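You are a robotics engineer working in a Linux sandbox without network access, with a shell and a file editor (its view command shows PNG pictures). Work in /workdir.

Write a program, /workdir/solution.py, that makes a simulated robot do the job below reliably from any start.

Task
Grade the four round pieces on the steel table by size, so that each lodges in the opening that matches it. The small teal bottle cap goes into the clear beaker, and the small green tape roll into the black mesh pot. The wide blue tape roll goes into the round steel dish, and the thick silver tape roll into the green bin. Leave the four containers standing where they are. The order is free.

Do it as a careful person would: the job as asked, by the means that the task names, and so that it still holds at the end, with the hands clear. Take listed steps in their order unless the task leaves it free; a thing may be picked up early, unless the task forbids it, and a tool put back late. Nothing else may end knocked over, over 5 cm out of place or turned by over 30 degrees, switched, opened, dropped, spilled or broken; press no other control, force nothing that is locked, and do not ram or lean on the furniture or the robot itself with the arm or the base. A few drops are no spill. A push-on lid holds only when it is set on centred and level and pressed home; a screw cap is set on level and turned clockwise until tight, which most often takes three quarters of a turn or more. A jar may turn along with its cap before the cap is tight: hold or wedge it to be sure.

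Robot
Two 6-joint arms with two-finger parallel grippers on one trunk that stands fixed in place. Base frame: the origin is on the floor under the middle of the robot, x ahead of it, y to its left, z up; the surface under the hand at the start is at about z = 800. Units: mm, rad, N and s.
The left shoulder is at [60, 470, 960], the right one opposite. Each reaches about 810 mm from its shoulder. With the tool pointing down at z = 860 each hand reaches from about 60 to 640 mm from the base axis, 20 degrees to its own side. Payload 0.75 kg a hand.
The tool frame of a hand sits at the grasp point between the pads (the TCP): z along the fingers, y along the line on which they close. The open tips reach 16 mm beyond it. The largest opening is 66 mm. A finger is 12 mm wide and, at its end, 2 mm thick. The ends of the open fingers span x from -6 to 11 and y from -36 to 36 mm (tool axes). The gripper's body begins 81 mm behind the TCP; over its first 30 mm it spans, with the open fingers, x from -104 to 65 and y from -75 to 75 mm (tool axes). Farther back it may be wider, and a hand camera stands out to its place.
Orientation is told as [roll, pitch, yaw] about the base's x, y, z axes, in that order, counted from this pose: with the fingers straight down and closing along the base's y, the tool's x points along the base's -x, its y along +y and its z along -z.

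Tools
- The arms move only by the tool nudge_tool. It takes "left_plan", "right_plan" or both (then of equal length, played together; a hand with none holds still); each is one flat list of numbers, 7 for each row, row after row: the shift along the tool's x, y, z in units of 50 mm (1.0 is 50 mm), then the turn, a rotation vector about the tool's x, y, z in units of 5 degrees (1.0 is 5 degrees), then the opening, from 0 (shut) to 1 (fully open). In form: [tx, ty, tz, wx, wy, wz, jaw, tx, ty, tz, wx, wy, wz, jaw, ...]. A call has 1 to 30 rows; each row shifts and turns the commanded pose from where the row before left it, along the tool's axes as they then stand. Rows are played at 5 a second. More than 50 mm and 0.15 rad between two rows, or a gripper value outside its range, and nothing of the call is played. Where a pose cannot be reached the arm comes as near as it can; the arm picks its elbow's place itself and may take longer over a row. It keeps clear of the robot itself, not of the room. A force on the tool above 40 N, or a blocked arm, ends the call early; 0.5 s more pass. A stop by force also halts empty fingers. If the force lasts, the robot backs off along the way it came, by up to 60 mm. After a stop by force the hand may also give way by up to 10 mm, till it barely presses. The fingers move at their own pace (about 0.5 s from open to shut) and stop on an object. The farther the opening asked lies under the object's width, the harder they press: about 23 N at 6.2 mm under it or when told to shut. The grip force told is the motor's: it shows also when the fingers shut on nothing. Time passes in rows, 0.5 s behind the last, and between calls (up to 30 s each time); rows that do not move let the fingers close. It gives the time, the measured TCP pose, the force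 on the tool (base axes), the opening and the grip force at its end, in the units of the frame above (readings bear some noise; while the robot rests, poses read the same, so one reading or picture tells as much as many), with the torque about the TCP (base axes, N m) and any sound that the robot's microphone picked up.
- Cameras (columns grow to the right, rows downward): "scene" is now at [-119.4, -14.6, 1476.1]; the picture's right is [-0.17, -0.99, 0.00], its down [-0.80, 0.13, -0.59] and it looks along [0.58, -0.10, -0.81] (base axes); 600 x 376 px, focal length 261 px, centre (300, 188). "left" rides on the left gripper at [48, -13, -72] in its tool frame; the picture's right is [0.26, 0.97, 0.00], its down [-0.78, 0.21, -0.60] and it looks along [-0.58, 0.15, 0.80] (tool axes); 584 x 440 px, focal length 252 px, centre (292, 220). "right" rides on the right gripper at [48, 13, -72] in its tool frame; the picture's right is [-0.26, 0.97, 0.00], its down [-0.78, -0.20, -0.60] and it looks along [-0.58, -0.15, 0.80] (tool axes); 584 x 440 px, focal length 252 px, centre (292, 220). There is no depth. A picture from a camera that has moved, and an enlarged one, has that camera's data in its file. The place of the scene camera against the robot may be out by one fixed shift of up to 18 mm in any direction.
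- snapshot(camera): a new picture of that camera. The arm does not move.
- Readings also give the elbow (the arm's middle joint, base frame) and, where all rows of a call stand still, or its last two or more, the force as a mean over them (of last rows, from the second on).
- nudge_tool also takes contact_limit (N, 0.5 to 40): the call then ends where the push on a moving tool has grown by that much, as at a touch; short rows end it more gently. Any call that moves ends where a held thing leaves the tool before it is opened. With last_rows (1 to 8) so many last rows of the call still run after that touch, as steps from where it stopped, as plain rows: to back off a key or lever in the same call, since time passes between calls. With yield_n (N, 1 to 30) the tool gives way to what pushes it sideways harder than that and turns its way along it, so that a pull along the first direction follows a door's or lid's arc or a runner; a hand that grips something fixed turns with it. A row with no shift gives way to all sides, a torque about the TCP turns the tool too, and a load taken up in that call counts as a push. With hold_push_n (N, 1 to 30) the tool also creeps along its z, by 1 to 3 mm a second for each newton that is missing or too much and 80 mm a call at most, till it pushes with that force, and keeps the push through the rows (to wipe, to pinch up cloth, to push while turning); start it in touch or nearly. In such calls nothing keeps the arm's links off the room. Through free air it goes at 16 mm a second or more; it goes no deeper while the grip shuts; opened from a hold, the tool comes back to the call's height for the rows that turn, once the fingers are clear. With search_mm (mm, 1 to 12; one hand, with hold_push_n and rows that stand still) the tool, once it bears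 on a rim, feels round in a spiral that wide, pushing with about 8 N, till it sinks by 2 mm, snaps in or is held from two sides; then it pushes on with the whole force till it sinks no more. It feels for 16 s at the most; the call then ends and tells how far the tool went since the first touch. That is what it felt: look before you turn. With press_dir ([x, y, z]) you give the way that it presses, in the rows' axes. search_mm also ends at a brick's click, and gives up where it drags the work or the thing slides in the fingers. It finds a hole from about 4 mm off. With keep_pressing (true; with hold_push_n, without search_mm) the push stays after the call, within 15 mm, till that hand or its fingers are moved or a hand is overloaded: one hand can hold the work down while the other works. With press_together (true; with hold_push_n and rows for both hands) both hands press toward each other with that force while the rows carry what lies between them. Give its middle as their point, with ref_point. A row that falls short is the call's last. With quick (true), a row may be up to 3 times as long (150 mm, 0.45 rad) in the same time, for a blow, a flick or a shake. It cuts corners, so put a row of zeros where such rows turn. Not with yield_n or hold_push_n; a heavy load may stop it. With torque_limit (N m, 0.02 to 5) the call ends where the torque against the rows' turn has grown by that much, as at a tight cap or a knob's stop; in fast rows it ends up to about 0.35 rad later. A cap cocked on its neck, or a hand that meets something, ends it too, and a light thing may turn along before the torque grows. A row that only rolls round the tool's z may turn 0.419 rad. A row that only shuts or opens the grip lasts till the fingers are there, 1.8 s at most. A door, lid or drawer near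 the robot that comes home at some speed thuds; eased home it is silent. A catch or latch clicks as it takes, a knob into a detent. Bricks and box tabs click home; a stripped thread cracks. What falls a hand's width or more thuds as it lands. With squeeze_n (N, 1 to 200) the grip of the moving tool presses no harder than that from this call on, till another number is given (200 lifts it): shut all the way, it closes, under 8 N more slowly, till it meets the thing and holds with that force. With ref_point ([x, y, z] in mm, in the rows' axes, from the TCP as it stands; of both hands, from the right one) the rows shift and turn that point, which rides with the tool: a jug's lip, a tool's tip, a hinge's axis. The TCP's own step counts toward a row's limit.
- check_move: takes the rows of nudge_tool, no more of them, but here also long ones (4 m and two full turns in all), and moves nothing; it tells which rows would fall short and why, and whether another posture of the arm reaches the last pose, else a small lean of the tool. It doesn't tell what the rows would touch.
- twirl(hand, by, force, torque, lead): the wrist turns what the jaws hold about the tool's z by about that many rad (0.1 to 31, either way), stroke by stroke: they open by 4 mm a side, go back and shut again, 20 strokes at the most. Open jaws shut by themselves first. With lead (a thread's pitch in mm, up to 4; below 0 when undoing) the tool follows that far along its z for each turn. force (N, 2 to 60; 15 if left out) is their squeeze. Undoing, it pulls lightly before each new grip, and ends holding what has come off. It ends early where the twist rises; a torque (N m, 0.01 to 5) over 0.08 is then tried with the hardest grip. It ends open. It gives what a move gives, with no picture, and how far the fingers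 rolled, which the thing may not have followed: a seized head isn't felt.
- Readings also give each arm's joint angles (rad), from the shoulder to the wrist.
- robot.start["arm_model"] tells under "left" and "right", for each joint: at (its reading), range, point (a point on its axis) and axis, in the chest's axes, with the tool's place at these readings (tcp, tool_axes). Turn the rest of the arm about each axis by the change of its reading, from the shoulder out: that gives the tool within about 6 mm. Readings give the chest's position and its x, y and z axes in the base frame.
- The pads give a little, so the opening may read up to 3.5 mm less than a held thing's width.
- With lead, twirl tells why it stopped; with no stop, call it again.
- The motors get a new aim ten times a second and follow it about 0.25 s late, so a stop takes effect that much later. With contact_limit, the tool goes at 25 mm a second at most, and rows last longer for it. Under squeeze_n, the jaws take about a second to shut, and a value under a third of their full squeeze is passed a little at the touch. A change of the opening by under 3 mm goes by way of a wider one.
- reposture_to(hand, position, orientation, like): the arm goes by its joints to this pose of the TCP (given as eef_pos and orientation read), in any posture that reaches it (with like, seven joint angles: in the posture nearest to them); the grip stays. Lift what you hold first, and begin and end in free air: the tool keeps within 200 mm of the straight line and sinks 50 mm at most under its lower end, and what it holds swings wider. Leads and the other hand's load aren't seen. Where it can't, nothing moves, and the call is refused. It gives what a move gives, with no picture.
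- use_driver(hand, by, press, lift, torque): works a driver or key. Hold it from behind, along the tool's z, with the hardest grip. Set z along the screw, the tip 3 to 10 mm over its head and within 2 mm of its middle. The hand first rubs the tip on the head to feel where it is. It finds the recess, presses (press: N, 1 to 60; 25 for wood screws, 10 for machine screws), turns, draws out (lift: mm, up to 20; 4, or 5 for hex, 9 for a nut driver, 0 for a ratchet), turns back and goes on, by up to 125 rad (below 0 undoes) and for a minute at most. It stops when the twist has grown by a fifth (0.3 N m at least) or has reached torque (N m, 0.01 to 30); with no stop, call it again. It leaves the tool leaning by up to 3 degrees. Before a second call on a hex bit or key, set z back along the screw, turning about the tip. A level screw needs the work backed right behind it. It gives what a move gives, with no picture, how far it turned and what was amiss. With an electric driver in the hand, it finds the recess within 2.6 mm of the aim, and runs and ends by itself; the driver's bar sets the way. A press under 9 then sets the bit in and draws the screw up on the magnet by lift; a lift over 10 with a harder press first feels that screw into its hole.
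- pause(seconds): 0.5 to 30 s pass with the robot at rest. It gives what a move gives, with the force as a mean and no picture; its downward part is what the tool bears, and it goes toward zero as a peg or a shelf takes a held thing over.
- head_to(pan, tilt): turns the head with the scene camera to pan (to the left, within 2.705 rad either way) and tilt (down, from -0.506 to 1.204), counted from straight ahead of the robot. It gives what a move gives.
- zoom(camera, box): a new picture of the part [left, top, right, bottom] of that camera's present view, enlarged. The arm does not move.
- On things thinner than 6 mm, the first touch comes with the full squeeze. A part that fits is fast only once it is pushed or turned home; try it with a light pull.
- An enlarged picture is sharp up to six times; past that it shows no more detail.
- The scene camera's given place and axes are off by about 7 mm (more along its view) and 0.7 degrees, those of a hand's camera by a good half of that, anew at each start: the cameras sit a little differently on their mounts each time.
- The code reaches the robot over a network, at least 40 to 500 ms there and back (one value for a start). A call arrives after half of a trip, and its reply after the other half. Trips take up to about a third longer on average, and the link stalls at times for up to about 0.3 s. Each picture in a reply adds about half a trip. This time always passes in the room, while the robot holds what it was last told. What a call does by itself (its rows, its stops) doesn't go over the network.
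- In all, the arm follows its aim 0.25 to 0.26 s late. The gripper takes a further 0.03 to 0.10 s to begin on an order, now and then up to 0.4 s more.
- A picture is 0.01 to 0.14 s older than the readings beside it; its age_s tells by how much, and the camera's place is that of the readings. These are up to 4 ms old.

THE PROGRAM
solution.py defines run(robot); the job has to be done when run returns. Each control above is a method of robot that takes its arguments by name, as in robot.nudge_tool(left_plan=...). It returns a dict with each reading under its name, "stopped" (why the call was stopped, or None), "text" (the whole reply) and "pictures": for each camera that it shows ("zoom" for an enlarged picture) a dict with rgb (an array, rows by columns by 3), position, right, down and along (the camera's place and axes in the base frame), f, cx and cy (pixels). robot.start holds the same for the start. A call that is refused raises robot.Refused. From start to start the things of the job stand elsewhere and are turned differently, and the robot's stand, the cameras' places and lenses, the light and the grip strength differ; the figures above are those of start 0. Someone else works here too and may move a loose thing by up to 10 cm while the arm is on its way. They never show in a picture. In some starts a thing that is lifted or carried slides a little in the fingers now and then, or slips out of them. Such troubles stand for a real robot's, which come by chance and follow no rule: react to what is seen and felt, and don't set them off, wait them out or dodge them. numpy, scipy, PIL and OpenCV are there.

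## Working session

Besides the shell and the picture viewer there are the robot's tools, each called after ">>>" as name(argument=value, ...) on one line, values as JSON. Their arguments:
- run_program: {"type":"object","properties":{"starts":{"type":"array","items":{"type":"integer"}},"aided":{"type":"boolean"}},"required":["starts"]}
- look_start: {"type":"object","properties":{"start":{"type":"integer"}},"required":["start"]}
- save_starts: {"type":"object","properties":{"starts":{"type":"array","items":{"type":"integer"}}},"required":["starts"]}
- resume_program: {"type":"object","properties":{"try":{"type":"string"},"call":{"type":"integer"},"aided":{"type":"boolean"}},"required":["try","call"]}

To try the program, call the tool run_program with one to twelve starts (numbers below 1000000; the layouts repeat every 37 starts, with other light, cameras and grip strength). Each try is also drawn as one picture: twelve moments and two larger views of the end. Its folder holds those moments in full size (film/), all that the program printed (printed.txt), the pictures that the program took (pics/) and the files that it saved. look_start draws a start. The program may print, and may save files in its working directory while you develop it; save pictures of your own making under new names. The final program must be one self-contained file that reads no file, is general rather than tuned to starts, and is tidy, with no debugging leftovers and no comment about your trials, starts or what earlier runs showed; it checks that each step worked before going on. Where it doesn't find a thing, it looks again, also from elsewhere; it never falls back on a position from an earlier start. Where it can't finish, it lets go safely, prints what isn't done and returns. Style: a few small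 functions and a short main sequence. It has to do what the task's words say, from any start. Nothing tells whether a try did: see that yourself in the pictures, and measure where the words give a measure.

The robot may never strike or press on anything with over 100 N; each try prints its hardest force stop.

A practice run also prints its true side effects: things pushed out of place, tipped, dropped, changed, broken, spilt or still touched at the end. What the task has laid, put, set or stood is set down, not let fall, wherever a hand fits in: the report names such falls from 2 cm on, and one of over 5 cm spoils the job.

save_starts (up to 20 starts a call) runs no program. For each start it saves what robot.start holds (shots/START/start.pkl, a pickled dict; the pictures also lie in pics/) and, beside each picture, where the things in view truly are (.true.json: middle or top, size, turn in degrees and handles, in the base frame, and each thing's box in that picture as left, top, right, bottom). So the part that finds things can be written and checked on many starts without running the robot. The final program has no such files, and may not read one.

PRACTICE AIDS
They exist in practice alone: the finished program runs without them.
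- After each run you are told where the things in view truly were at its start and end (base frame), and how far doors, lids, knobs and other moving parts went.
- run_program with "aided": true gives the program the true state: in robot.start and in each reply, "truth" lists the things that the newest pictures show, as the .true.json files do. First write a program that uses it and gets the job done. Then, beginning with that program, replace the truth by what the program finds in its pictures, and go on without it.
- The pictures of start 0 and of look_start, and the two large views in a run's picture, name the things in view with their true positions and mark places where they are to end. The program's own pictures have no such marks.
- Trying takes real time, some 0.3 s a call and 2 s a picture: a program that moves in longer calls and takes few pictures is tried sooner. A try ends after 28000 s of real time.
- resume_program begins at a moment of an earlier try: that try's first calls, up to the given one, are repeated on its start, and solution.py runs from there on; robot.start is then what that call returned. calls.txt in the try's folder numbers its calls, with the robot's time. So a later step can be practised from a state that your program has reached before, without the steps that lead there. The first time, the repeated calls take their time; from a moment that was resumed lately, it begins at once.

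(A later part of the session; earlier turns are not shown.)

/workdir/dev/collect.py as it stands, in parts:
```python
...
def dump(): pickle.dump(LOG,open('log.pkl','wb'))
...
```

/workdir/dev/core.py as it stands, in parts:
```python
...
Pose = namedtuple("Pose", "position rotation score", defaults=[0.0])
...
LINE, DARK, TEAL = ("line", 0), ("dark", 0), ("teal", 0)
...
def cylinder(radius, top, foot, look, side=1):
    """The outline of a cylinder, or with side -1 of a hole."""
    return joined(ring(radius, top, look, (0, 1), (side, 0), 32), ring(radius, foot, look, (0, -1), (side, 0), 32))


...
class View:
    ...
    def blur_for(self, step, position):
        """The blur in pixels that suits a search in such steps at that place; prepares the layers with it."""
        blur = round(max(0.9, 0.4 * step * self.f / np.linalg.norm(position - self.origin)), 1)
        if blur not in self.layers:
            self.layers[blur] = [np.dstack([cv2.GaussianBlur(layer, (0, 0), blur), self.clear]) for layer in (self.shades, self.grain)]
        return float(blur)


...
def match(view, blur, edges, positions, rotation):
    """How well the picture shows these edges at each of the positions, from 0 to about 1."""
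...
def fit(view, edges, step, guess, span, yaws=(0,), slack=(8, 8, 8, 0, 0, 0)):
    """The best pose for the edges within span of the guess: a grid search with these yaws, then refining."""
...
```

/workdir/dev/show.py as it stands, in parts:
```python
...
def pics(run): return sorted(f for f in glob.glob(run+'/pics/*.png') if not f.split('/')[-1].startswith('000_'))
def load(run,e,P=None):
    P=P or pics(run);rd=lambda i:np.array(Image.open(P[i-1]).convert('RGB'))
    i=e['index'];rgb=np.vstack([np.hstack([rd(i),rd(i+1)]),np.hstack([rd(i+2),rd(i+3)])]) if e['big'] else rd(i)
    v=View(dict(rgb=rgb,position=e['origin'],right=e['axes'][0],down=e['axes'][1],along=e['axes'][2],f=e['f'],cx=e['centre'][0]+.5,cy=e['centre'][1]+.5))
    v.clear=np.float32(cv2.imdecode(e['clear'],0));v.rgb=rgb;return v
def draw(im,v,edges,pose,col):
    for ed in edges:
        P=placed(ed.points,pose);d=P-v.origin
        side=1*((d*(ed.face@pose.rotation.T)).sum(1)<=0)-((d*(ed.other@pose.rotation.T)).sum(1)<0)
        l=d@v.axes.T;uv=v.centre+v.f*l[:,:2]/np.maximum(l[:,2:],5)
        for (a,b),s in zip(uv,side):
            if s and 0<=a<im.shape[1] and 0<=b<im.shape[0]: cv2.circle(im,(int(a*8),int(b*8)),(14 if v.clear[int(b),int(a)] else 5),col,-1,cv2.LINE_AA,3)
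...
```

```bash
cd /workdir; cat dev/tail.py; cat dev/build.sh dev/lg.sh; cat dev/show.py dev/crop.py; ls dev runs
```

```text
# ================= development logging (not part of the final program) =================
import pickle as _pk, time as _time, traceback as _tb
_LOG, _TXT, _STATE = [], [], dict(truth=None, pic=0, clock=0, calls=0)
_NAMES = dict(zip(['cap','beaker','green roll','pot','blue roll','dish','silver roll','bin'],['lid','lab beaker','insulating tape','pen pot','masking tape','steel parts dish','duct tape','green parts bin']))
def _say(*a): _TXT.append('%5.1f #%d ' % (_STATE['clock'], _STATE['calls']) + ' '.join(str(np.round(x, 1)) if isinstance(x, (np.ndarray, float, np.floating)) else str(x) for x in a))
def _true(name):
    t = [t for t in _STATE['truth'] or [] if t['name'] == _NAMES[name]]
    return t[0] if t else None
class _Proxy:
    def __init__(s, robot): s._r = robot; s.start = robot.start; s.Refused = robot.Refused
    def __getattr__(s, k):
        def call(**kw):
            r = getattr(s._r, k)(**kw); _STATE['calls'] += 1
            _STATE['clock'] = r.get('clock', _STATE['clock'])
            if r.get('pictures'):
                _STATE['pic'] += 1; _STATE['truth'] = r.get('truth')
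                for p in r['pictures'].values(): p['index'] = _STATE['pic']
            if k == 'nudge_tool':
                h = 'left' if 'left_plan' in kw else 'right'
                snd = [l for l in r['text'].split('\n') if 'sound' in l.lower() or 'heard' in l.lower()]
                _say('   nudge', h[0], len(kw[h + '_plan']) // 7, np.array(r[h + '_eef_pos']), np.degrees(r[h + '_orientation']), 'F', np.array(r[h + '_ft_force']), 'open', r[h + '_opening'], r['stopped'] or '', *snd)
            return r
        return call
_init0 = View.__init__
def _init(s, picture):
    _init0(s, picture); s.index = picture.get('index', 0)
View.__init__ = _init
_fit0 = fit
def fit(view, edges, step, guess, span, turns=(0,), slack=(8, 8, 8, 0, 0, 0)):
    t0 = _time.process_time(); r = _fit0(view, edges, step, guess, span, turns, slack)
    name = next((n for n in SHAPES if SHAPES[n].edges is edges), 'fingers')
    t = _true(name) if name in SHAPES else None
    _LOG.append(dict(name=name, index=view.index, big=view.f > 500, origin=view.origin.copy(), axes=view.axes.copy(), f=view.f, centre=view.centre, clear=cv2.imencode('.png', np.uint8(view.clear))[1], guess=tuple(guess), span=span, turns=turns, slack=slack, result=tuple(r), truth=_STATE['truth'], clock=_STATE['clock']))
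    extra = ['vs true', r.position - np.r_[t['centre'][:2], t['foot_top_z'][1]]] if t else []
    _say(' fit', 'scene' if view.f > 500 else 'hand', 'pic%d' % view.index, name, 'score %.2f' % r.score, r.position, 'moved', r.position - guess.position if span[0] < 200 else '', *extra, '%.1fs' % (_time.process_time() - t0))
    return r
def _wrap(name):
    f = globals()[name]
    def g(*a, **k):
        _say(name, *[x for x in a if isinstance(x, str)])
        try: r = f(*a, **k)
        except Setback as e:
            _say('SETBACK', name, e); raise
        if name == 'plan_grasp' and r[1] is not None: _say('plan', a[0].side, r[0], 'lean', np.degrees(np.arccos(min(1, -r[2][2, 2]))))
        if name == 'first_sight': _say('shift', a[0].shift, 'skew', a[0].skew, 'mount', np.median(a[0].mount_errors, 0) if a[0].mount_errors else None)
        if name == 'home_in':
            arm = a[0]; goal = r.position + a[5](); _say('homed', a[1], 'goal', goal, 'off', goal - arm.position)
            if arm.load and _true(arm.load) and _true(a[1]):
                c = placed(-SHAPES[arm.load].height / 2 * UP, arm.grip); believed = arm.position + arm.rotation @ c - r.position
                true = np.subtract(_true(arm.load)['centre'], [*_true(a[1])['centre'][:2], _true(a[1])['foot_top_z'][1]])
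                _say('CHECK', a[1], 'grip', arm.grip.position, 'want', (goal + a[4] @ c - r.position), 'believed', believed, 'ERROR', true - believed)
        return r
    globals()[name] = g
for _n in ('survey', 'first_sight', 'plan_grasp', 'home_in', 'pick', 'place', 'let_go', 'put_back', 'look_for'): _wrap(_n)
_run0 = run
def run(robot):
    t0 = _time.time()
    try: _run0(_Proxy(robot))
    except Exception:
        _say(_tb.format_exc()); print(_tb.format_exc()[-600:])
    finally:
        print('clock %.0f real %.0f calls %d' % (_STATE['clock'], _time.time() - t0, _STATE['calls']))
        open('log.txt', 'w').write('\n'.join(_TXT) + '\n'); _pk.dump(_LOG, open('log.pkl', 'wb'))
#!/bin/bash
cat /workdir/dev/core.py /workdir/dev/tail.py > /workdir/solution.py
#!/bin/bash
# usage: lg.sh run t0 t1 [all]
if [ -z "$4" ]; then F="fit scene\|fingers\|nudge\|plan_grasp"; else F="fingers\|plan_grasp\|fit scene"; fi
sed 's/  */ /g; s/\[ /[/g; s/ \]/]/g; s/ score//; s/ fit hand//; s/ [0-9.]*s$//' /workdir/runs/$1/log.txt | awk -v a=${2:-0} -v b=${3:-9999} '$1>=a && $1<=b' | grep -v "$F" | cut -c1-160
import sys,pickle,glob,json
from core import *
from PIL import Image
def pics(run): return sorted(f for f in glob.glob(run+'/pics/*.png') if not f.split('/')[-1].startswith('000_'))
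def load(run,e,P=None):
    P=P or pics(run);rd=lambda i:np.array(Image.open(P[i-1]).convert('RGB'))
    i=e['index'];rgb=np.vstack([np.hstack([rd(i),rd(i+1)]),np.hstack([rd(i+2),rd(i+3)])]) if e['big'] else rd(i)
    v=View(dict(rgb=rgb,position=e['origin'],right=e['axes'][0],down=e['axes'][1],along=e['axes'][2],f=e['f'],cx=e['centre'][0]+.5,cy=e['centre'][1]+.5))
    v.clear=np.float32(cv2.imdecode(e['clear'],0));v.rgb=rgb;return v
def draw(im,v,edges,pose,col):
    for ed in edges:
        P=placed(ed.points,pose);d=P-v.origin
        side=1*((d*(ed.face@pose.rotation.T)).sum(1)<=0)-((d*(ed.other@pose.rotation.T)).sum(1)<0)
        l=d@v.axes.T;uv=v.centre+v.f*l[:,:2]/np.maximum(l[:,2:],5)
        for (a,b),s in zip(uv,side):
            if s and 0<=a<im.shape[1] and 0<=b<im.shape[0]: cv2.circle(im,(int(a*8),int(b*8)),(14 if v.clear[int(b),int(a)] else 5),col,-1,cv2.LINE_AA,3)
def sheet(items,cols=3,out='/tmp/a.png',scale=1,crop=300):
    ims=[]
    for run,i in items:
        L=[e for e in pickle.load(open(run+'/log.pkl','rb')) if e['index']==i];v=load(run,L[-1]);im=(255*(v.rgb/255)**.75).astype('uint8');txt='%s pic%d'%(run.split('/')[-1],i)
        for e in L:
            if e['name']=='fingers':continue
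            v.clear=np.float32(cv2.imdecode(e['clear'],0));draw(im,v,SHAPES[e['name']].edges,Pose(*e['result']),(255,0,0) if e['name'] not in JOBS else (255,255,0));txt+=' %s %.2f'%(e['name'][:5],e['result'][2])
        im=cv2.resize(im,(584,366),interpolation=cv2.INTER_AREA) if L[-1]['big'] and cols>1 else im
        if cols>1: im=im[:crop]
        im=im.copy();cv2.putText(im,txt,(3,im.shape[0]-6),0,.45,(0,255,255),1);ims.append(im)
    while len(ims)%cols:ims.append(ims[0]*0)
    M=np.vstack([np.hstack(ims[k:k+cols]) for k in range(0,len(ims),cols)]);Image.fromarray(cv2.resize(M,None,fx=scale,fy=scale,interpolation=cv2.INTER_AREA)).save(out)
if __name__=='__main__':
    items=[]
    for a in sys.argv[2:]:
        r,l=a.split(':');items+=[('/workdir/runs/'+r,int(i)) for i in l.split(',')]
    sheet(items,int(sys.argv[1]))
import sys,pickle
from show import *
def crops(items,size=200,scale=3,cols=3,out='/tmp/a.png',drawn=True):
    ims=[]
    for run,i,name in items:
        run='/workdir/runs/'+run
        e=[e for e in pickle.load(open(run+'/log.pkl','rb')) if e['index']==i and e['name']==name][-1];v=load(run,e)
        pose=Pose(*e['result']);l=(pose.position-SHAPES[name].height/4*UP-v.origin)@v.axes.T;c=v.centre+v.f*l[:2]/l[2]
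        x0,y0=[int(np.clip(c[k]-size/2,0,v.rgb.shape[1-k]-size)) for k in (0,1)]
        im=cv2.resize((255*(v.rgb[y0:y0+size,x0:x0+size]/255)**.7).astype('uint8'),None,fx=scale,fy=scale,interpolation=cv2.INTER_CUBIC)
        if drawn:
            v.centre=(v.centre-[x0,y0]+.5)*scale-.5;v.f*=scale;v.clear=cv2.resize(v.clear[y0:y0+size,x0:x0+size],None,fx=scale,fy=scale);draw(im,v,SHAPES[name].edges,pose,(255,0,0))
        cv2.putText(im,'%d %s %.2f'%(i,name,pose.score),(3,15),0,.5,(0,255,255),1);ims.append(im)
    while len(ims)%cols:ims.append(ims[0]*0)
    Image.fromarray(np.vstack([np.hstack(ims[k:k+cols]) for k in range(0,len(ims),cols)])).save(out)
if __name__=='__main__':
    items=[]
    for a in sys.argv[2:]:
        r,n,l=a.split(':');items+=[(r,int(i),n.replace('_',' ')) for i in l.split(',')]
    crops(items,int(sys.argv[1]),600//int(sys.argv[1]))
dev:
a.txt
b.txt
base.py
build.sh
col.py
collect.py
core.py
core_v1.py
crop.py
data.py
fit.py
handerr.py
hands_0.pkl
hands_7.pkl
heat.py
lg.sh
mont.py
mounts.pkl
prof.py
reach.py
scenes.pkl
see.py
show.py
t_hand.py
t_hand2.py
t_plan.py
t_scene.py
tail.py
tips0.py

runs:
002_start0
003_start0
004_start0
005_start0
005_start1
005_start10
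005_start14
005_start16
005_start17
005_start19
005_start2
005_start3
005_start5
005_start6
005_start7
006_start0
007_start10
007_start16
007_start5
007_start6
```

```bash
cd /workdir/dev; ./lg.sh 007_start16 120 420 | head -90; python crop.py 200 007_start16:pot:42,47,48,49,50,55
```

```text
121.1 #80 pic26 blue roll 0.59 [434.8 229.4 823.3] moved [-6.7 0.2 -3.8] vs true [-6.2 -3.6 -1.7]
123.2 #82 pic27 blue roll 0.58 [434.2 229.6 822.7] moved [-0.6 0.2 -0.6] vs true [-6.8 -3.4 -2.3]
123.2 #82 homed blue roll goal [439.7 182.7 822.3] off [-1.6 -1.4 -29.3]
133.2 #88 place
133.2 #88 first_sight dish
137.9 #92 pic28 blue roll 0.46 [666.6 348.2 997.] moved [-8.5 1.4 3.9] vs true [0.6 0.2 -8.]
137.9 #92 pic28 dish 0.86 [710. 130.9 847.1] moved [7.1 7.9 3.] vs true [0. 4.9 5.1]
137.9 #92 shift [4.4 3.7 5.1] skew [1.4 0.3 0.] mount [-4.7 -0.4 6.5]
137.9 #92 home_in dish
144.7 #96 pic29 blue roll 0.41 [710.3 135. 925.5] moved [-0.1 0.1 -0.] vs true [-5.7 3. -11.5]
144.7 #96 pic29 dish 0.30 [716.2 132.5 846.7] moved [6.2 1.6 -0.5] vs true [6.2 6.5 4.7]
149.4 #102 pic34 blue roll 0.39 [709.9 133.4 894.9] moved [0.1 0. -0.1] vs true [-5.1 3.4 -10.1]
149.4 #102 pic34 dish 0.39 [710.6 128.9 846.8] moved [0.5 -2. -0.3] vs true [0.6 2.9 4.8]
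149.4 #102 homed dish goal [695.5 91.2 856.2] off [2.2 -0.9 -37.3]
149.4 #102 CHECK dish grip [0.8 44.3 -4.6] want [4.7 2.3 -1.1] believed [2.3 3.2 36.] ERROR [2.7 0.8 -0.]
156.1 #106 let_go
167.1 #112 survey
167.1 #116 plan right 89.0 lean 20.0
167.1 #116 pick green roll
167.1 #116 first_sight green roll
177.8 #118 pic39 green roll 0.65 [415.9 -71.4 817.9] moved [-19.7 26. -2.5] vs true [2.9 9.6 -1.1]
177.8 #118 shift [2.3 4.1 -1.1] skew [0.1 1. 3.1] mount [0.2 2. -2.5]
177.8 #118 plan right 88.6 lean 20.0
177.8 #118 home_in green roll
187.9 #125 pic40 green roll 0.66 [406.5 -69.7 822.5] moved [-9.4 1.7 4.7] vs true [-6.5 11.3 3.5]
190.0 #127 pic41 green roll 0.61 [405.8 -70.2 822.2] moved [-0.8 -0.5 -0.4] vs true [-7.2 10.8 3.2]
190.0 #127 homed green roll goal [387.6 -54. 825.9] off [-0.2 -1.3 -26.6]
199.8 #133 place
199.8 #133 first_sight pot
203.2 #136 pic42 green roll 0.44 [601.3 -106.1 995.2] moved [-2.8 -0.6 1.9] vs true [-9.7 4.9 -7.8]
203.2 #136 pic42 pot 0.46 [638.8 -27.6 901.1] moved [5.1 9.5 5.2] vs true [-0.2 17.4 3.1]
203.2 #136 shift [7.4 13.6 4.1] skew [0.1 1. 3.1] mount [0.2 2. -2.4]
203.2 #136 home_in pot
214.6 #144 SETBACK home_in something is in the way over the pot
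214.6 #144 SETBACK place something is in the way over the pot
222.3 #148 survey
222.3 #152 place
222.3 #152 first_sight pot
234.6 #155 pic47 green roll 0.43 [598.8 -99.8 992.3] moved [0.2 -0.2 0.1] vs true [-11.2 5.2 -11.7]
234.6 #155 pic47 pot 0.47 [636.4 -30. 904.5] moved [-2.4 -2.4 3.4] vs true [-2.6 15. 6.5]
234.6 #155 shift [5. 11.3 7.5] skew [0.1 1. 3.1] mount [0.2 2. -2.4]
234.6 #155 home_in pot
240.0 #159 pic48 green roll 0.45 [629.3 -33.4 970.5] moved [0.5 0.1 -0.] vs true [-15.7 5.6 -19.5]
240.0 #159 pic48 pot 0.43 [644.9 -21.8 895.1] moved [8.5 8.2 -9.4] vs true [5.9 23.2 -2.9]
244.6 #163 pic49 green roll 0.43 [639.3 -27.8 939.8] moved [-0.7 -0.1 0.] vs true [-16.7 6.2 -20.2]
244.6 #163 pic49 pot 0.31 [642.4 -34.5 896.2] moved [-2.5 -12.7 1.] vs true [3.4 10.5 -1.8]
246.6 #165 pic50 green roll 0.38 [637.7 -37.9 918.5] moved [0.5 0.1 -0.] vs true [-16.3 6.1 -18.5]
246.6 #165 pic50 pot 0.23 [647.8 -40. 899.7] moved [5.5 -5.5 3.5] vs true [5.8 7. -2.3]
246.6 #165 SETBACK home_in the pot is no longer under the hand
246.6 #165 SETBACK place the pot is no longer under the hand
255.7 #169 survey
255.7 #173 place
255.7 #173 first_sight pot
267.8 #176 pic55 green roll 0.43 [599.5 -102.8 997.8] moved [-0.3 -0.2 0.5] vs true [-11.5 4.2 -12.2]
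267.8 #176 pic55 pot 0.48 [629.5 -37.7 909.7] moved [-10.5 -4.9 5.2] vs true [-13.5 10.3 11.7]
267.8 #176 shift [-5.6 6.3 12.7] skew [0.1 1. 3.1] mount [0.2 2. -2.4]
267.8 #176 home_in pot
272.1 #179 pic56 green roll 0.52 [627. -41.1 978.8] moved [0.3 0.3 -0.4] vs true [-13. 4.9 -20.2]
272.1 #179 pic56 pot 0.43 [631.1 -33.4 906.6] moved [1.7 4.2 -3.] vs true [-11.9 14.6 8.6]
275.5 #182 pic57 green roll 0.55 [625.6 -36.9 954.] moved [0. -0. 0.1] vs true [-13.4 4.1 -21.]
275.5 #182 pic57 pot 0.32 [637.1 -33.8 901.6] moved [6. -0.4 -5.] vs true [-5.9 14.2 3.6]
277.5 #184 pic58 green roll 0.56 [628.6 -36.8 939.3] moved [-0.4 0.2 0.4] vs true [-13.4 4.2 -19.7]
277.5 #184 pic58 pot 0.30 [634.7 -36.9 904.1] moved [-2.4 -3.1 2.4] vs true [-8.3 11.1 6.1]
279.6 #186 pic59 green roll 0.56 [632.1 -39.9 936.7] moved [-0.1 -0. -0.] vs true [-13.9 5.1 -20.3]
279.6 #186 pic59 pot 0.29 [634.1 -36.7 904.3] moved [-0.6 0.3 0.3] vs true [-8.9 11.3 6.3]
279.6 #186 SETBACK home_in the pot is no longer under the hand
279.6 #186 SETBACK place the pot is no longer under the hand
288.9 #190 survey
288.9 #194 place
288.9 #194 first_sight pot
300.9 #197 pic64 green roll 0.43 [597. -103.9 993.8] moved [-0.1 -0.2 0.] vs true [-12. 5.1 -12.2]
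300.9 #197 pic64 pot 0.48 [639.8 -33.5 904.5] moved [10.3 4.2 -5.1] vs true [-3.2 14.5 6.5]
300.9 #197 shift [4.7 10.5 7.5] skew [0.1 1. 3.1] mount [0.2 2. -2.4]
300.9 #197 home_in pot
312.3 #206 pic65 green roll 0.51 [633.4 -40.3 978.1] moved [0.5 -0.2 -0.3] vs true [-13.6 3.7 -20.9]
312.3 #206 pic65 pot 0.44 [630.6 -33.8 906.6] moved [-9.2 -0.3 2.1] vs true [-12.4 14.2 8.6]
314.7 #208 pic66 green roll 0.57 [624.2 -42.8 932.1] moved [-0.6 0.1 0.6] vs true [-13.8 5.2 -18.9]
314.7 #208 pic66 pot 0.29 [634.5 -36.7 904.3] moved [4. -2.9 -2.3] vs true [-8.5 11.3 6.3]
314.7 #208 SETBACK home_in the pot is no longer under the hand
314.7 #208 SETBACK place the pot is no longer under the hand
323.4 #212 survey
323.4 #216 place
323.4 #216 first_sight pot
336.6 #219 pic71 green roll 0.44 [601.3 -104.5 994.3] moved [-0. -0.4 0.2] vs true [-11.7 4.5 -12.7]
336.6 #219 pic71 pot 0.49 [640.5 -33.2 904.1] moved [0.7 0.3 -0.5] vs true [-2.5 14.8 6.1]
336.6 #219 shift [5.5 10.8 7.1] skew [0.1 1. 3.1] mount [0.2 2. -2.4]
336.6 #219 home_in pot
346.8 #227 pic72 green roll 0.47 [633.4 -40.5 987.4] moved [0.4 -0. -0.4] vs true [-13.6 3.5 -20.6]
346.8 #227 pic72 pot 0.45 [632.3 -34.1 905.4] moved [-8.2 -1. 1.3] vs true [-10.7 13.9 7.4]
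349.2 #229 pic73 green roll 0.55 [628.5 -40.4 953.1] moved [-0.1 0.2 0.2] vs true [-13.5 4.6 -20.9]
```

View /tmp/a.png

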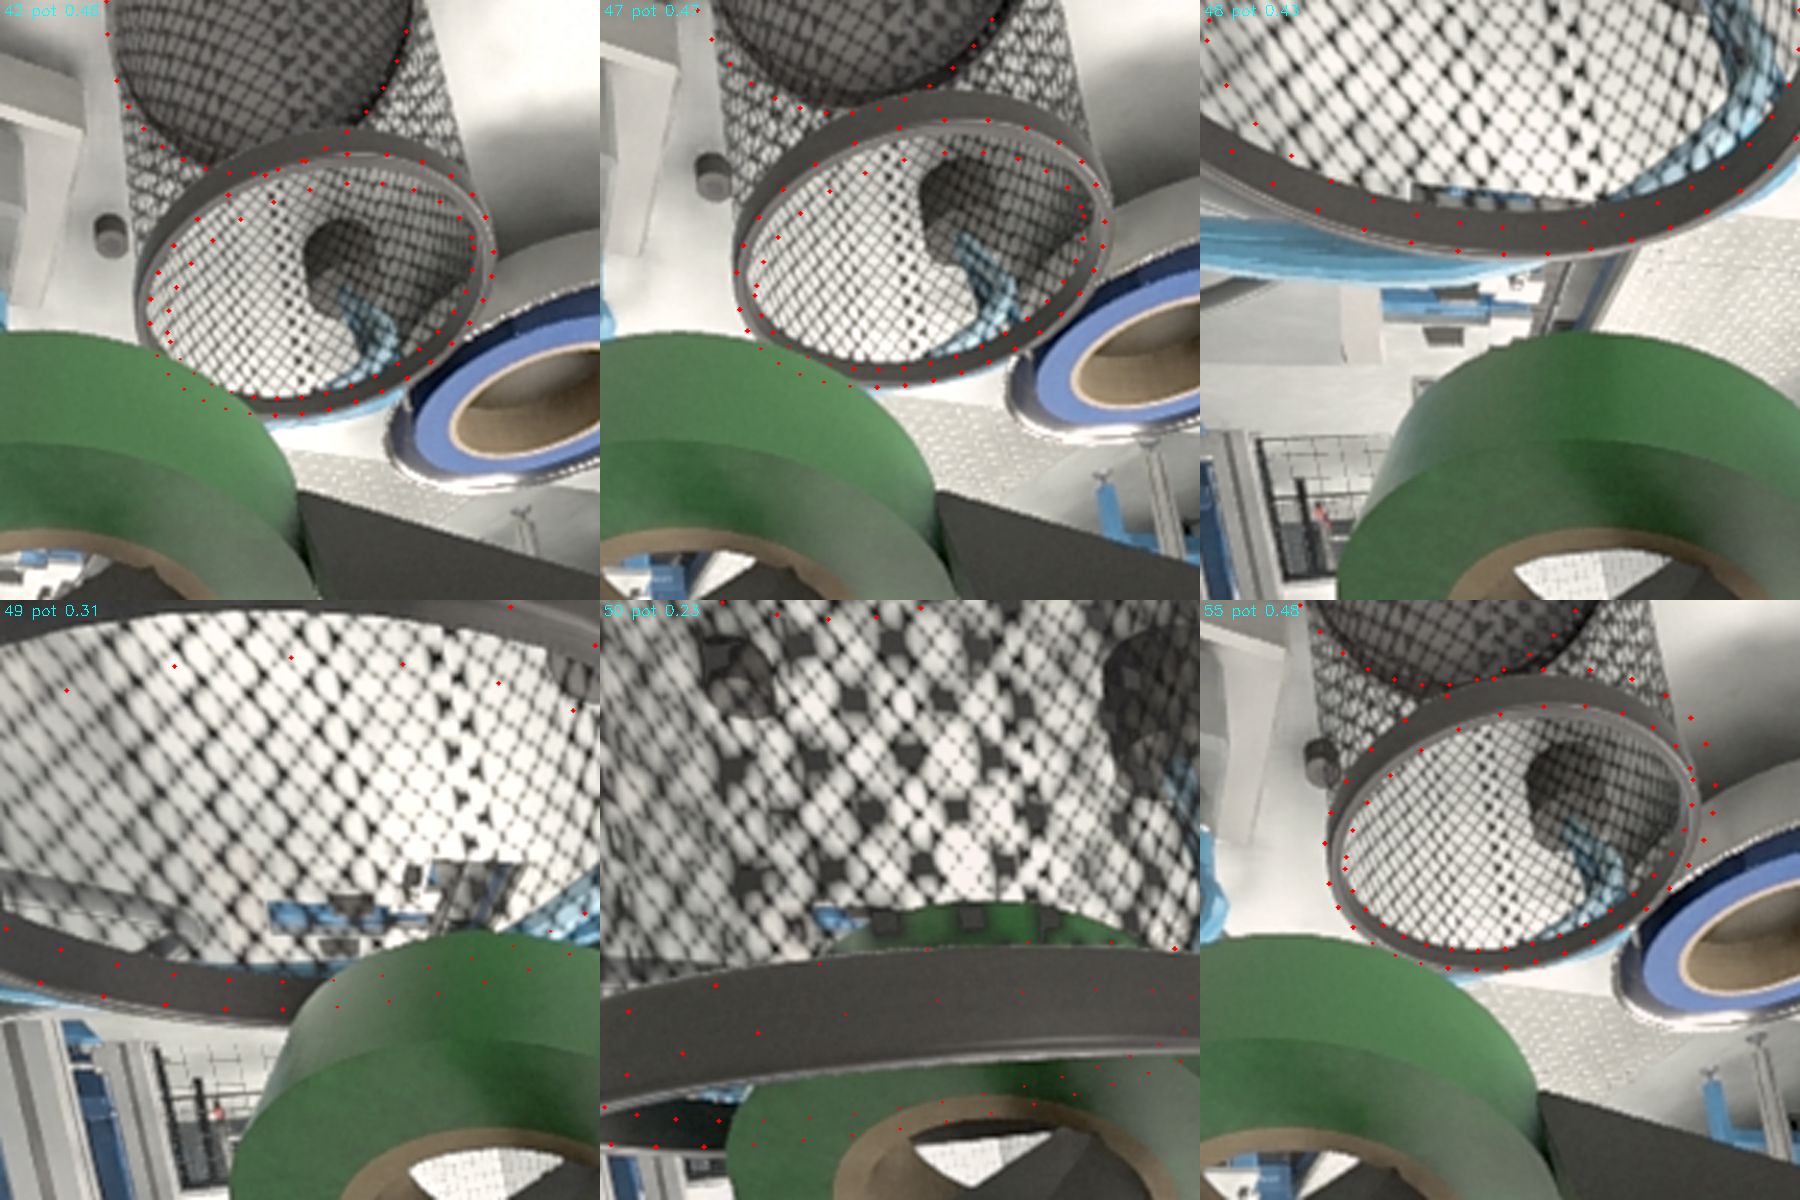

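```bash
cd /workdir/dev; cat > calpot.py <<'EOF'
import pickle,glob,sys
from show import *
import core
items=[]
for run in sorted(glob.glob('/workdir/runs/00[567]_*')):
    try: L=pickle.load(open(run+'/log.pkl','rb'))
    except Exception: continue
    P=pics(run);n=0
    for e in L:
        if e['name']=='pot' and not e['big'] and e['span'][0]<100:
            d=e['origin']-e['result'][0]
            items.append((run,e,P,np.linalg.norm(d),np.degrees(np.arcsin(d[2]/np.linalg.norm(d)))))
for run,e,P,d,el in items: print(run.split('/')[-1],e['index'],'d %.0f el %.0f score %.2f'%(d,el,e['result'][2]),end=' | ')
pickle.dump([(r,e) for r,e,_,_,_ in items],open('/tmp/potitems.pkl','wb'))
EOF
python calpot.py; grep -h "pen pot\|lab beaker" /workdir/shots/0/pics/*.true.json | head; python - <<'EOF'
import json,glob
f=glob.glob('/workdir/shots/0/**/*scene*.true.json',recursive=True)
print(f)
for t in json.load(open(f[0])) if isinstance(json.load(open(f[0])),list) else json.load(open(f[0])).values(): print(t)
EOF
```

```text
{"time_s": 0.0, "things": [{"name": "lid", "centre": [400.0, -81.0, 812.0], "size": [40.0, 40.0, 24.0], "yaw": -90.0, "tilt": 0, "foot_top_z": [800.0, 824.0]}, {"name": "lab beaker", "centre": [506.0, -71.0, 847.0], "size": [75.0, 71.0, 95.0], "yaw": 103.0, "tilt": 0, "foot_top_z": [800.0, 895.0]}, {"name": "insulating tape", "centre": [406.0, -177.0, 809.0], "size": [62.0, 62.0, 19.0], "yaw": 130.0, "tilt": 0, "foot_top_z": [800.0, 819.0]}, {"name": "pen pot", "centre": [606.0, -190.0, 849.0], "size": [80.0, 80.0, 98.0], "yaw": 35.0, "tilt": 0, "foot_top_z": [800.0, 898.0]}, {"name": "masking tape", "centre": [395.0, 94.0, 812.0], "size": [112.0, 112.0, 25.0], "yaw": 61.0, "tilt": 0, "foot_top_z": [800.0, 825.0]}, {"name": "steel parts dish", "centre": [593.0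, 181.0, 821.0], "size": [150.0, 146.0, 42.0], "yaw": 38.0, "tilt": 0, "foot_top_z": [800.0, 842.0], "box": [0, 123, 106, 168]}, {"name": "duct tape", "centre": [416.0, -307.0, 824.0], "size": [115.0, 115.0, 48.0], "yaw": 14.0, "tilt": 0, "foot_top_z": [800.0, 848.0]}, {"name": "green parts bin", "centre": [655.0, -456.0, 862.0], "size": [150.0, 235.0, 125.0], "yaw": -27.0, "tilt": 0, "foot_top_z": [800.0, 925.0], "handles": [[602.0, -558.0, 865.0]]}]}
{"time_s": 0.0, "things": [{"name": "lid", "centre": [400.0, -81.0, 812.0], "size": [40.0, 40.0, 24.0], "yaw": -90.0, "tilt": 0, "foot_top_z": [800.0, 824.0], "box": [508, 0, 565, 45]}, {"name": "lab beaker", "centre": [506.0, -71.0, 847.0], "size": [75.0, 71.0, 95.0], "yaw": 103.0, "tilt": 0, "foot_top_z": [800.0, 895.0], "box": [485, 88, 584, 137]}, {"name": "insulating tape", "centre": [406.0, -177.0, 809.0], "size": [62.0, 62.0, 19.0], "yaw": 130.0, "tilt": 0, "foot_top_z": [800.0, 819.0], "box": [411, 19, 475, 83]}, {"name": "pen pot", "centre": [606.0, -190.0, 849.0], "size": [80.0, 80.0, 98.0], "yaw": 35.0, "tilt": 0, "foot_top_z": [800.0, 898.0], "box": [390, 182, 433, 248]}, {"name": "masking tape", "centre": [395.0, 94.0, 812.0], "size": [112.0, 112.0, 25.0], "yaw": 61.0, "tilt": 0, "foot_top_z": [800.0, 825.0]}, {"name": "steel parts dish", "centre": [593.0, 181.0, 821.0], "size": [150.0, 146.0, 42.0], "yaw": 38.0, "tilt": 0, "foot_top_z": [800.0, 842.0]}, {"name": "duct tape", "centre": [416.0, -307.0, 824.0], "size": [115.0, 115.0, 48.0], "yaw": 14.0, "tilt": 0, "foot_top_z": [800.0, 848.0], "box": [287, 31, 387, 141]}, {"name": "green parts bin", "centre": [655.0, -456.0, 862.0], "size": [150.0, 235.0, 125.0], "yaw": -27.0, "tilt": 0, "foot_top_z": [800.0, 925.0], "handles": [[602.0, -558.0, 865.0]], "box": [190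, 193, 351, 321]}]}
{"time_s": 0.0, "things": [{"name": "lid", "centre": [400.0, -81.0, 812.0], "size": [40.0, 40.0, 24.0], "yaw": -90.0, "tilt": 0, "foot_top_z": [800.0, 824.0], "box": [292, 172, 305, 186]}, {"name": "lab beaker", "centre": [506.0, -71.0, 847.0], "size": [75.0, 71.0, 95.0], "yaw": 103.0, "tilt": 0, "foot_top_z": [800.0, 895.0], "box": [278, 131, 300, 165]}, {"name": "insulating tape", "centre": [406.0, -177.0, 809.0], "size": [62.0, 62.0, 19.0], "yaw": 130.0, "tilt": 0, "foot_top_z": [800.0, 819.0], "box": [317, 165, 336, 183]}, {"name": "pen pot", "centre": [606.0, -190.0, 849.0], "size": [80.0, 80.0, 98.0], "yaw": 35.0, "tilt": 0, "foot_top_z": [800.0, 898.0], "box": [307, 107, 331, 142]}, {"name": "masking tape", "centre": [395.0, 94.0, 812.0], "size": [112.0, 112.0, 25.0], "yaw": 61.0, "tilt": 0, "foot_top_z": [800.0, 825.0], "box": [226, 172, 263, 205]}, {"name": "steel parts dish", "centre": [593.0, 181.0, 821.0], "size": [150.0, 146.0, 42.0], "yaw": 38.0, "tilt": 0, "foot_top_z": [800.0, 842.0], "box": [194, 127, 237, 161]}, {"name": "duct tape", "centre": [416.0, -307.0, 824.0], "size": [115.0, 115.0, 48.0], "yaw": 14.0, "tilt": 0, "foot_top_z": [800.0, 848.0], "box": [346, 146, 384, 182]}, {"name": "green parts bin", "centre": [655.0, -456.0, 862.0], "size": [150.0, 235.0, 125.0], "yaw": -27.0, "tilt": 0, "foot_top_z": [800.0, 925.0], "handles": [[602.0, -558.0, 865.0]], "box": [349, 75, 422, 136]}]}
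['/workdir/shots/0/pics/000_scene.true.json']
0.0
[{'name': 'lid', 'centre': [400.0, -81.0, 812.0], 'size': [40.0, 40.0, 24.0], 'yaw': -90.0, 'tilt': 0, 'foot_top_z': [800.0, 824.0], 'box': [292, 172, 305, 186]}, {'name': 'lab beaker', 'centre': [506.0, -71.0, 847.0], 'size': [75.0, 71.0, 95.0], 'yaw': 103.0, 'tilt': 0, 'foot_top_z': [800.0, 895.0], 'box': [278, 131, 300, 165]}, {'name': 'insulating tape', 'centre': [406.0, -177.0, 809.0], 'size': [62.0, 62.0, 19.0], 'yaw': 130.0, 'tilt': 0, 'foot_top_z': [800.0, 819.0], 'box': [317, 165, 336, 183]}, {'name': 'pen pot', 'centre': [606.0, -190.0, 849.0], 'size': [80.0, 80.0, 98.0], 'yaw': 35.0, 'tilt': 0, 'foot_top_z': [800.0, 898.0], 'box': [307, 107, 331, 142]}, {'name': 'masking tape', 'centre': [395.0, 94.0, 812.0], 'size': [112.0, 112.0, 25.0], 'yaw': 61.0, 'tilt': 0, 'foot_top_z': [800.0, 825.0], 'box': [226, 172, 263, 205]}, {'name': 'steel parts dish', 'centre': [593.0, 181.0, 821.0], 'size': [150.0, 146.0, 42.0], 'yaw': 38.0, 'tilt': 0, 'foot_top_z': [800.0, 842.0], 'box': [194, 127, 237, 161]}, {'name': 'duct tape', 'centre': [416.0, -307.0, 824.0], 'size': [115.0, 115.0, 48.0], 'yaw': 14.0, 'tilt': 0, 'foot_top_z': [800.0, 848.0], 'box': [346, 146, 384, 182]}, {'name': 'green parts bin', 'centre': [655.0, -456.0, 862.0], 'size': [150.0, 235.0, 125.0], 'yaw': -27.0, 'tilt': 0, 'foot_top_z': [800.0, 925.0], 'handles': [[602.0, -558.0, 865.0]], 'box': [349, 75, 422, 136]}]Traceback (most recent call last):
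  File "/workdir/dev/calpot.py", line 10, in <module>
    if e['name']=='pot' and not e['big'] and e['span'][0]<100:
       ~^^^^^^^^
KeyError: 'name'
```

```bash
cd /workdir/dev; sed -i "s/if e\['name'\]=='pot'/if e.get('name')=='pot'/" calpot.py; python calpot.py
```

```text
006_start0 42 d 162 el 59 score 0.48 | 006_start0 43 d 155 el 77 score 0.37 | 006_start0 48 d 161 el 58 score 0.51 | 006_start0 49 d 140 el 75 score 0.45 | 006_start0 50 d 141 el 72 score 0.37 | 006_start0 55 d 160 el 57 score 0.50 | 006_start0 56 d 138 el 73 score 0.39 | 006_start0 61 d 159 el 57 score 0.51 | 006_start0 62 d 143 el 75 score 0.40 | 006_start0 63 d 136 el 74 score 0.38 | 006_start0 68 d 162 el 57 score 0.51 | 006_start0 69 d 149 el 75 score 0.46 | 006_start0 70 d 133 el 73 score 0.47 | 006_start0 71 d 126 el 71 score 0.49 | 006_start0 72 d 114 el 69 score 0.51 | 006_start0 73 d 110 el 69 score 0.57 | 007_start10 56 d 194 el 56 score 0.51 | 007_start10 57 d 155 el 71 score 0.52 | 007_start10 58 d 130 el 67 score 0.49 | 007_start10 59 d 129 el 64 score 0.45 | 007_start10 60 d 84 el 44 score 0.38 | 007_start16 42 d 202 el 37 score 0.46 | 007_start16 47 d 191 el 34 score 0.47 | 007_start16 48 d 136 el 33 score 0.43 | 007_start16 49 d 105 el 23 score 0.31 | 007_start16 50 d 107 el 10 score 0.23 | 007_start16 55 d 184 el 36 score 0.48 | 007_start16 56 d 137 el 45 score 0.43 | 007_start16 57 d 129 el 36 score 0.32 | 007_start16 58 d 115 el 32 score 0.30 | 007_start16 59 d 110 el 31 score 0.29 | 007_start16 64 d 196 el 34 score 0.48 | 007_start16 65 d 131 el 47 score 0.44 | 007_start16 66 d 115 el 28 score 0.29 | 007_start16 71 d 194 el 34 score 0.49 | 007_start16 72 d 139 el 49 score 0.45 | 007_start16 73 d 125 el 37 score 0.32 | 007_start16 74 d 104 el 13 score 0.23 | 007_start5 39 d 194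 el 41 score 0.46 | 007_start5 40 d 125 el 42 score 0.42 | 007_start5 41 d 117 el 36 score 0.38 | 007_start5 42 d 111 el 35 score 0.39 | 007_start5 43 d 91 el 15 score 0.27 | 007_start5 48 d 195 el 40 score 0.43 | 007_start5 49 d 137 el 41 score 0.42 | 007_start5 50 d 111 el 33 score 0.38 | 007_start5 51 d 97 el 10 score 0.27 | 007_start5 56 d 195 el 40 score 0.42 | 007_start5 61 d 187 el 43 score 0.45 | 007_start5 62 d 136 el 42 score 0.46 | 007_start5 63 d 110 el 34 score 0.40 | 007_start5 64 d 108 el 32 score 0.39 | 007_start5 65 d 96 el 10 score 0.26 | 007_start5 70 d 197 el 40 score 0.41 | 007_start6 30 d 164 el 74 score 0.71 | 007_start6 31 d 159 el 71 score 0.50 | 007_start6 32 d 136 el 67 score 0.52 | 007_start6 33 d 74 el 43 score 0.47 | 
```

```bash
cd /workdir/dev; cat > calpot2.py <<'EOF'
import pickle,sys
from show import *
items=pickle.load(open('/tmp/potitems.pkl','rb'))
want={'006_start0':[42,49,71,73],'007_start10':[56,58,60],'007_start16':[42,48,49,50,55,57,59],'007_start5':[39,41,43,50],'007_start6':[30,32,33]}
V=[(r,e,load(r,e)) for r,e in items if e['index'] in want.get(r.split('/')[-1],[])]
def model(p):
    ro,a,b,ri,c,d,rf,f0,f1=p
    return [cylinder(ro,a,b,DARK),cylinder(ri,c,d,DARK,-1),cylinder(ro,a,b,LINE),cylinder(rf,f0,f1,DARK)]
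p=np.array([40,-1,-8,38.5,-1,-8,39,-93,-98.])
poses=[Pose(*e['result']) for r,e,v in V]
for it in range(3):
    poses=[fit(v,model(p),2.5,q,(10,10,10)) for (r,e,v),q in zip(V,poses)]
    print(np.round([q.score for q in poses],2),np.mean([q.score for q in poses]))
    def cost(x):
        m=model(np.r_[40,x]);return -np.mean([match(v,v.blur_for(.8,q.position),m,q.position[None],q.rotation)[0] for (r,e,v),q in zip(V,poses)])
    res=minimize(cost,p[1:],method='Powell',options=dict(xtol=.05,ftol=1e-3));p=np.r_[40,res.x];print(p.round(1),-res.fun)
for k in range(4):
    print(k,np.round([match(v,v.blur_for(.8,q.position),[model(p)[k]],q.position[None],q.rotation)[0] for (r,e,v),q in zip(V,poses)],2))
for (r,e,v),q in zip(V,poses):
    t=[t for t in e['truth'] or [] if t['name']=='pen pot']
    print(r[-12:],e['index'],(q.position-e['result'][0]).round(1),(q.position-np.r_[t[0]['centre'][:2],898]).round(1) if t else '')
EOF
time python calpot2.py
```

```text
[0.6  0.44 0.48 0.5  0.51 0.48 0.38 0.47 0.51 0.35 0.31 0.51 0.31 0.26
 0.47 0.36 0.27 0.36 0.63 0.51 0.4 ] 0.43479715707491823
[ 40.   -1.   -8.   37.4  -2.2  -6.9  40.3 -93.9 -89.7] 0.44329035
[0.62 0.51 0.55 0.58 0.49 0.52 0.39 0.47 0.52 0.36 0.32 0.51 0.31 0.28
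 0.47 0.38 0.3  0.37 0.68 0.53 0.49] 0.45924704752082757
[ 40.   -1.   -8.   37.3  -2.3  -6.9  40.3 -93.8 -88.7] 0.45955214
[0.62 0.51 0.54 0.58 0.49 0.52 0.38 0.47 0.52 0.36 0.31 0.51 0.31 0.28
 0.47 0.38 0.3  0.37 0.68 0.53 0.49] 0.4589108620796429
[ 40.   -1.   -8.   37.3  -2.4  -6.8  40.3 -93.8 -87.7] 0.45942283
0 [0.5  0.46 0.47 0.52 0.48 0.54 0.35 0.28 0.46 0.34 0.31 0.35 0.16 0.24
 0.43 0.26 0.32 0.29 0.63 0.37 0.41]
1 [0.48 0.23 0.26 0.36 0.46 0.34 0.32 0.3  0.41 0.34 0.15 0.43 0.35 0.28
 0.4  0.33 0.24 0.29 0.48 0.21 0.41]
2 [0.91 0.95 0.99 1.   0.79 0.99 0.56 0.9  0.8  0.49 0.49 0.9  0.48 0.35
 0.78 0.45 0.48 0.49 1.14 1.01 0.69]
3 [0.52 0.29 0.28 0.3  0.13 0.17 0.21 0.3  0.   0.   0.23 0.23 0.17 0.23
 0.09 0.45 0.16 0.37 0.44 0.43 0.4 ]
s/006_start0 42 [-1.7  0.4  5.7] [-3.3 -6.   3.7]
s/006_start0 49 [ 0.4 -0.5 -3.7] [-4.4 -2.   4.4]
s/006_start0 71 [-1.4  1.5 10.3] [-3.9 -2.3  3.3]
s/006_start0 73 [-1.5  1.3  1.8] [-3.6 -2.3  3.4]
/007_start10 56 [-1.4 -1.8  4.7] [15.1 -7.5 -6.5]
/007_start10 58 [-1.2  0.7  3.9] [ 1.4 -3.5 -1.2]
/007_start10 60 [-6.8  1.   5.9] [-3.  -1.8  5.2]
/007_start16 42 [ 1.3 -0.4  1.1] [ 1.1 17.   4.1]
/007_start16 48 [-6.1 -3.2  4.1] [-0.2 19.9  1.3]
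/007_start16 49 [-11.3   5.2   7.5] [-7.9 15.7  5.7]
/007_start16 50 [12.4 -0.7 -1.1] [18.2  6.3  0.6]
/007_start16 55 [12.8  6.9 -6.1] [-0.8 17.3  5.6]
/007_start16 57 [ 4.8 -0.2  0.1] [-1.1 14.   3.8]
/007_start16 59 [14.3  8.3 -7.7] [ 5.4 19.6 -1.3]
s/007_start5 39 [-0.8  0.2  2.3] [ 1.6  1.  -5.6]
s/007_start5 41 [ 9.2  3.4 -5.5] [ 18.2   5.7 -10.8]
s/007_start5 43 [ 5.  -5.4 -1.4] [ 6.4 -7.8 -7.3]
s/007_start5 50 [ 9.9  3.4 -5.3] [ 19.2   5.1 -11.6]
s/007_start6 30 [-1.1 -0.5  5.3] [-0.9 -1.   4.9]
s/007_start6 32 [-1.3  0.5  4.1] [-1.  -1.4  6.1]
s/007_start6 33 [-1.2  0.3  2.8] [ 0.  -2.6  5.3]
real	0m11.965s
user	0m11.275s
sys	0m0.844s
```

```bash
cd /workdir/dev; cat >> calpot2.py <<'EOF'
ims=[]
for (r,e,v),q in zip(V,poses):
    if (r[-2:],e['index']) in [('16',48),('16',49),('16',50),('16',59),('t5',41),('t5',43),('t6',33),('t0',73),('10',60)]:
        im=(255*(v.rgb/255)**.75).astype('uint8').copy();draw(im,v,model(p),q,(255,0,0));ims.append(im[:330])
Image.fromarray(np.vstack([np.hstack(ims[k:k+3]) for k in range(0,9,3)])).save('/tmp/a.png')
EOF
python calpot2.py >/dev/null
```

```text
(no output)
```

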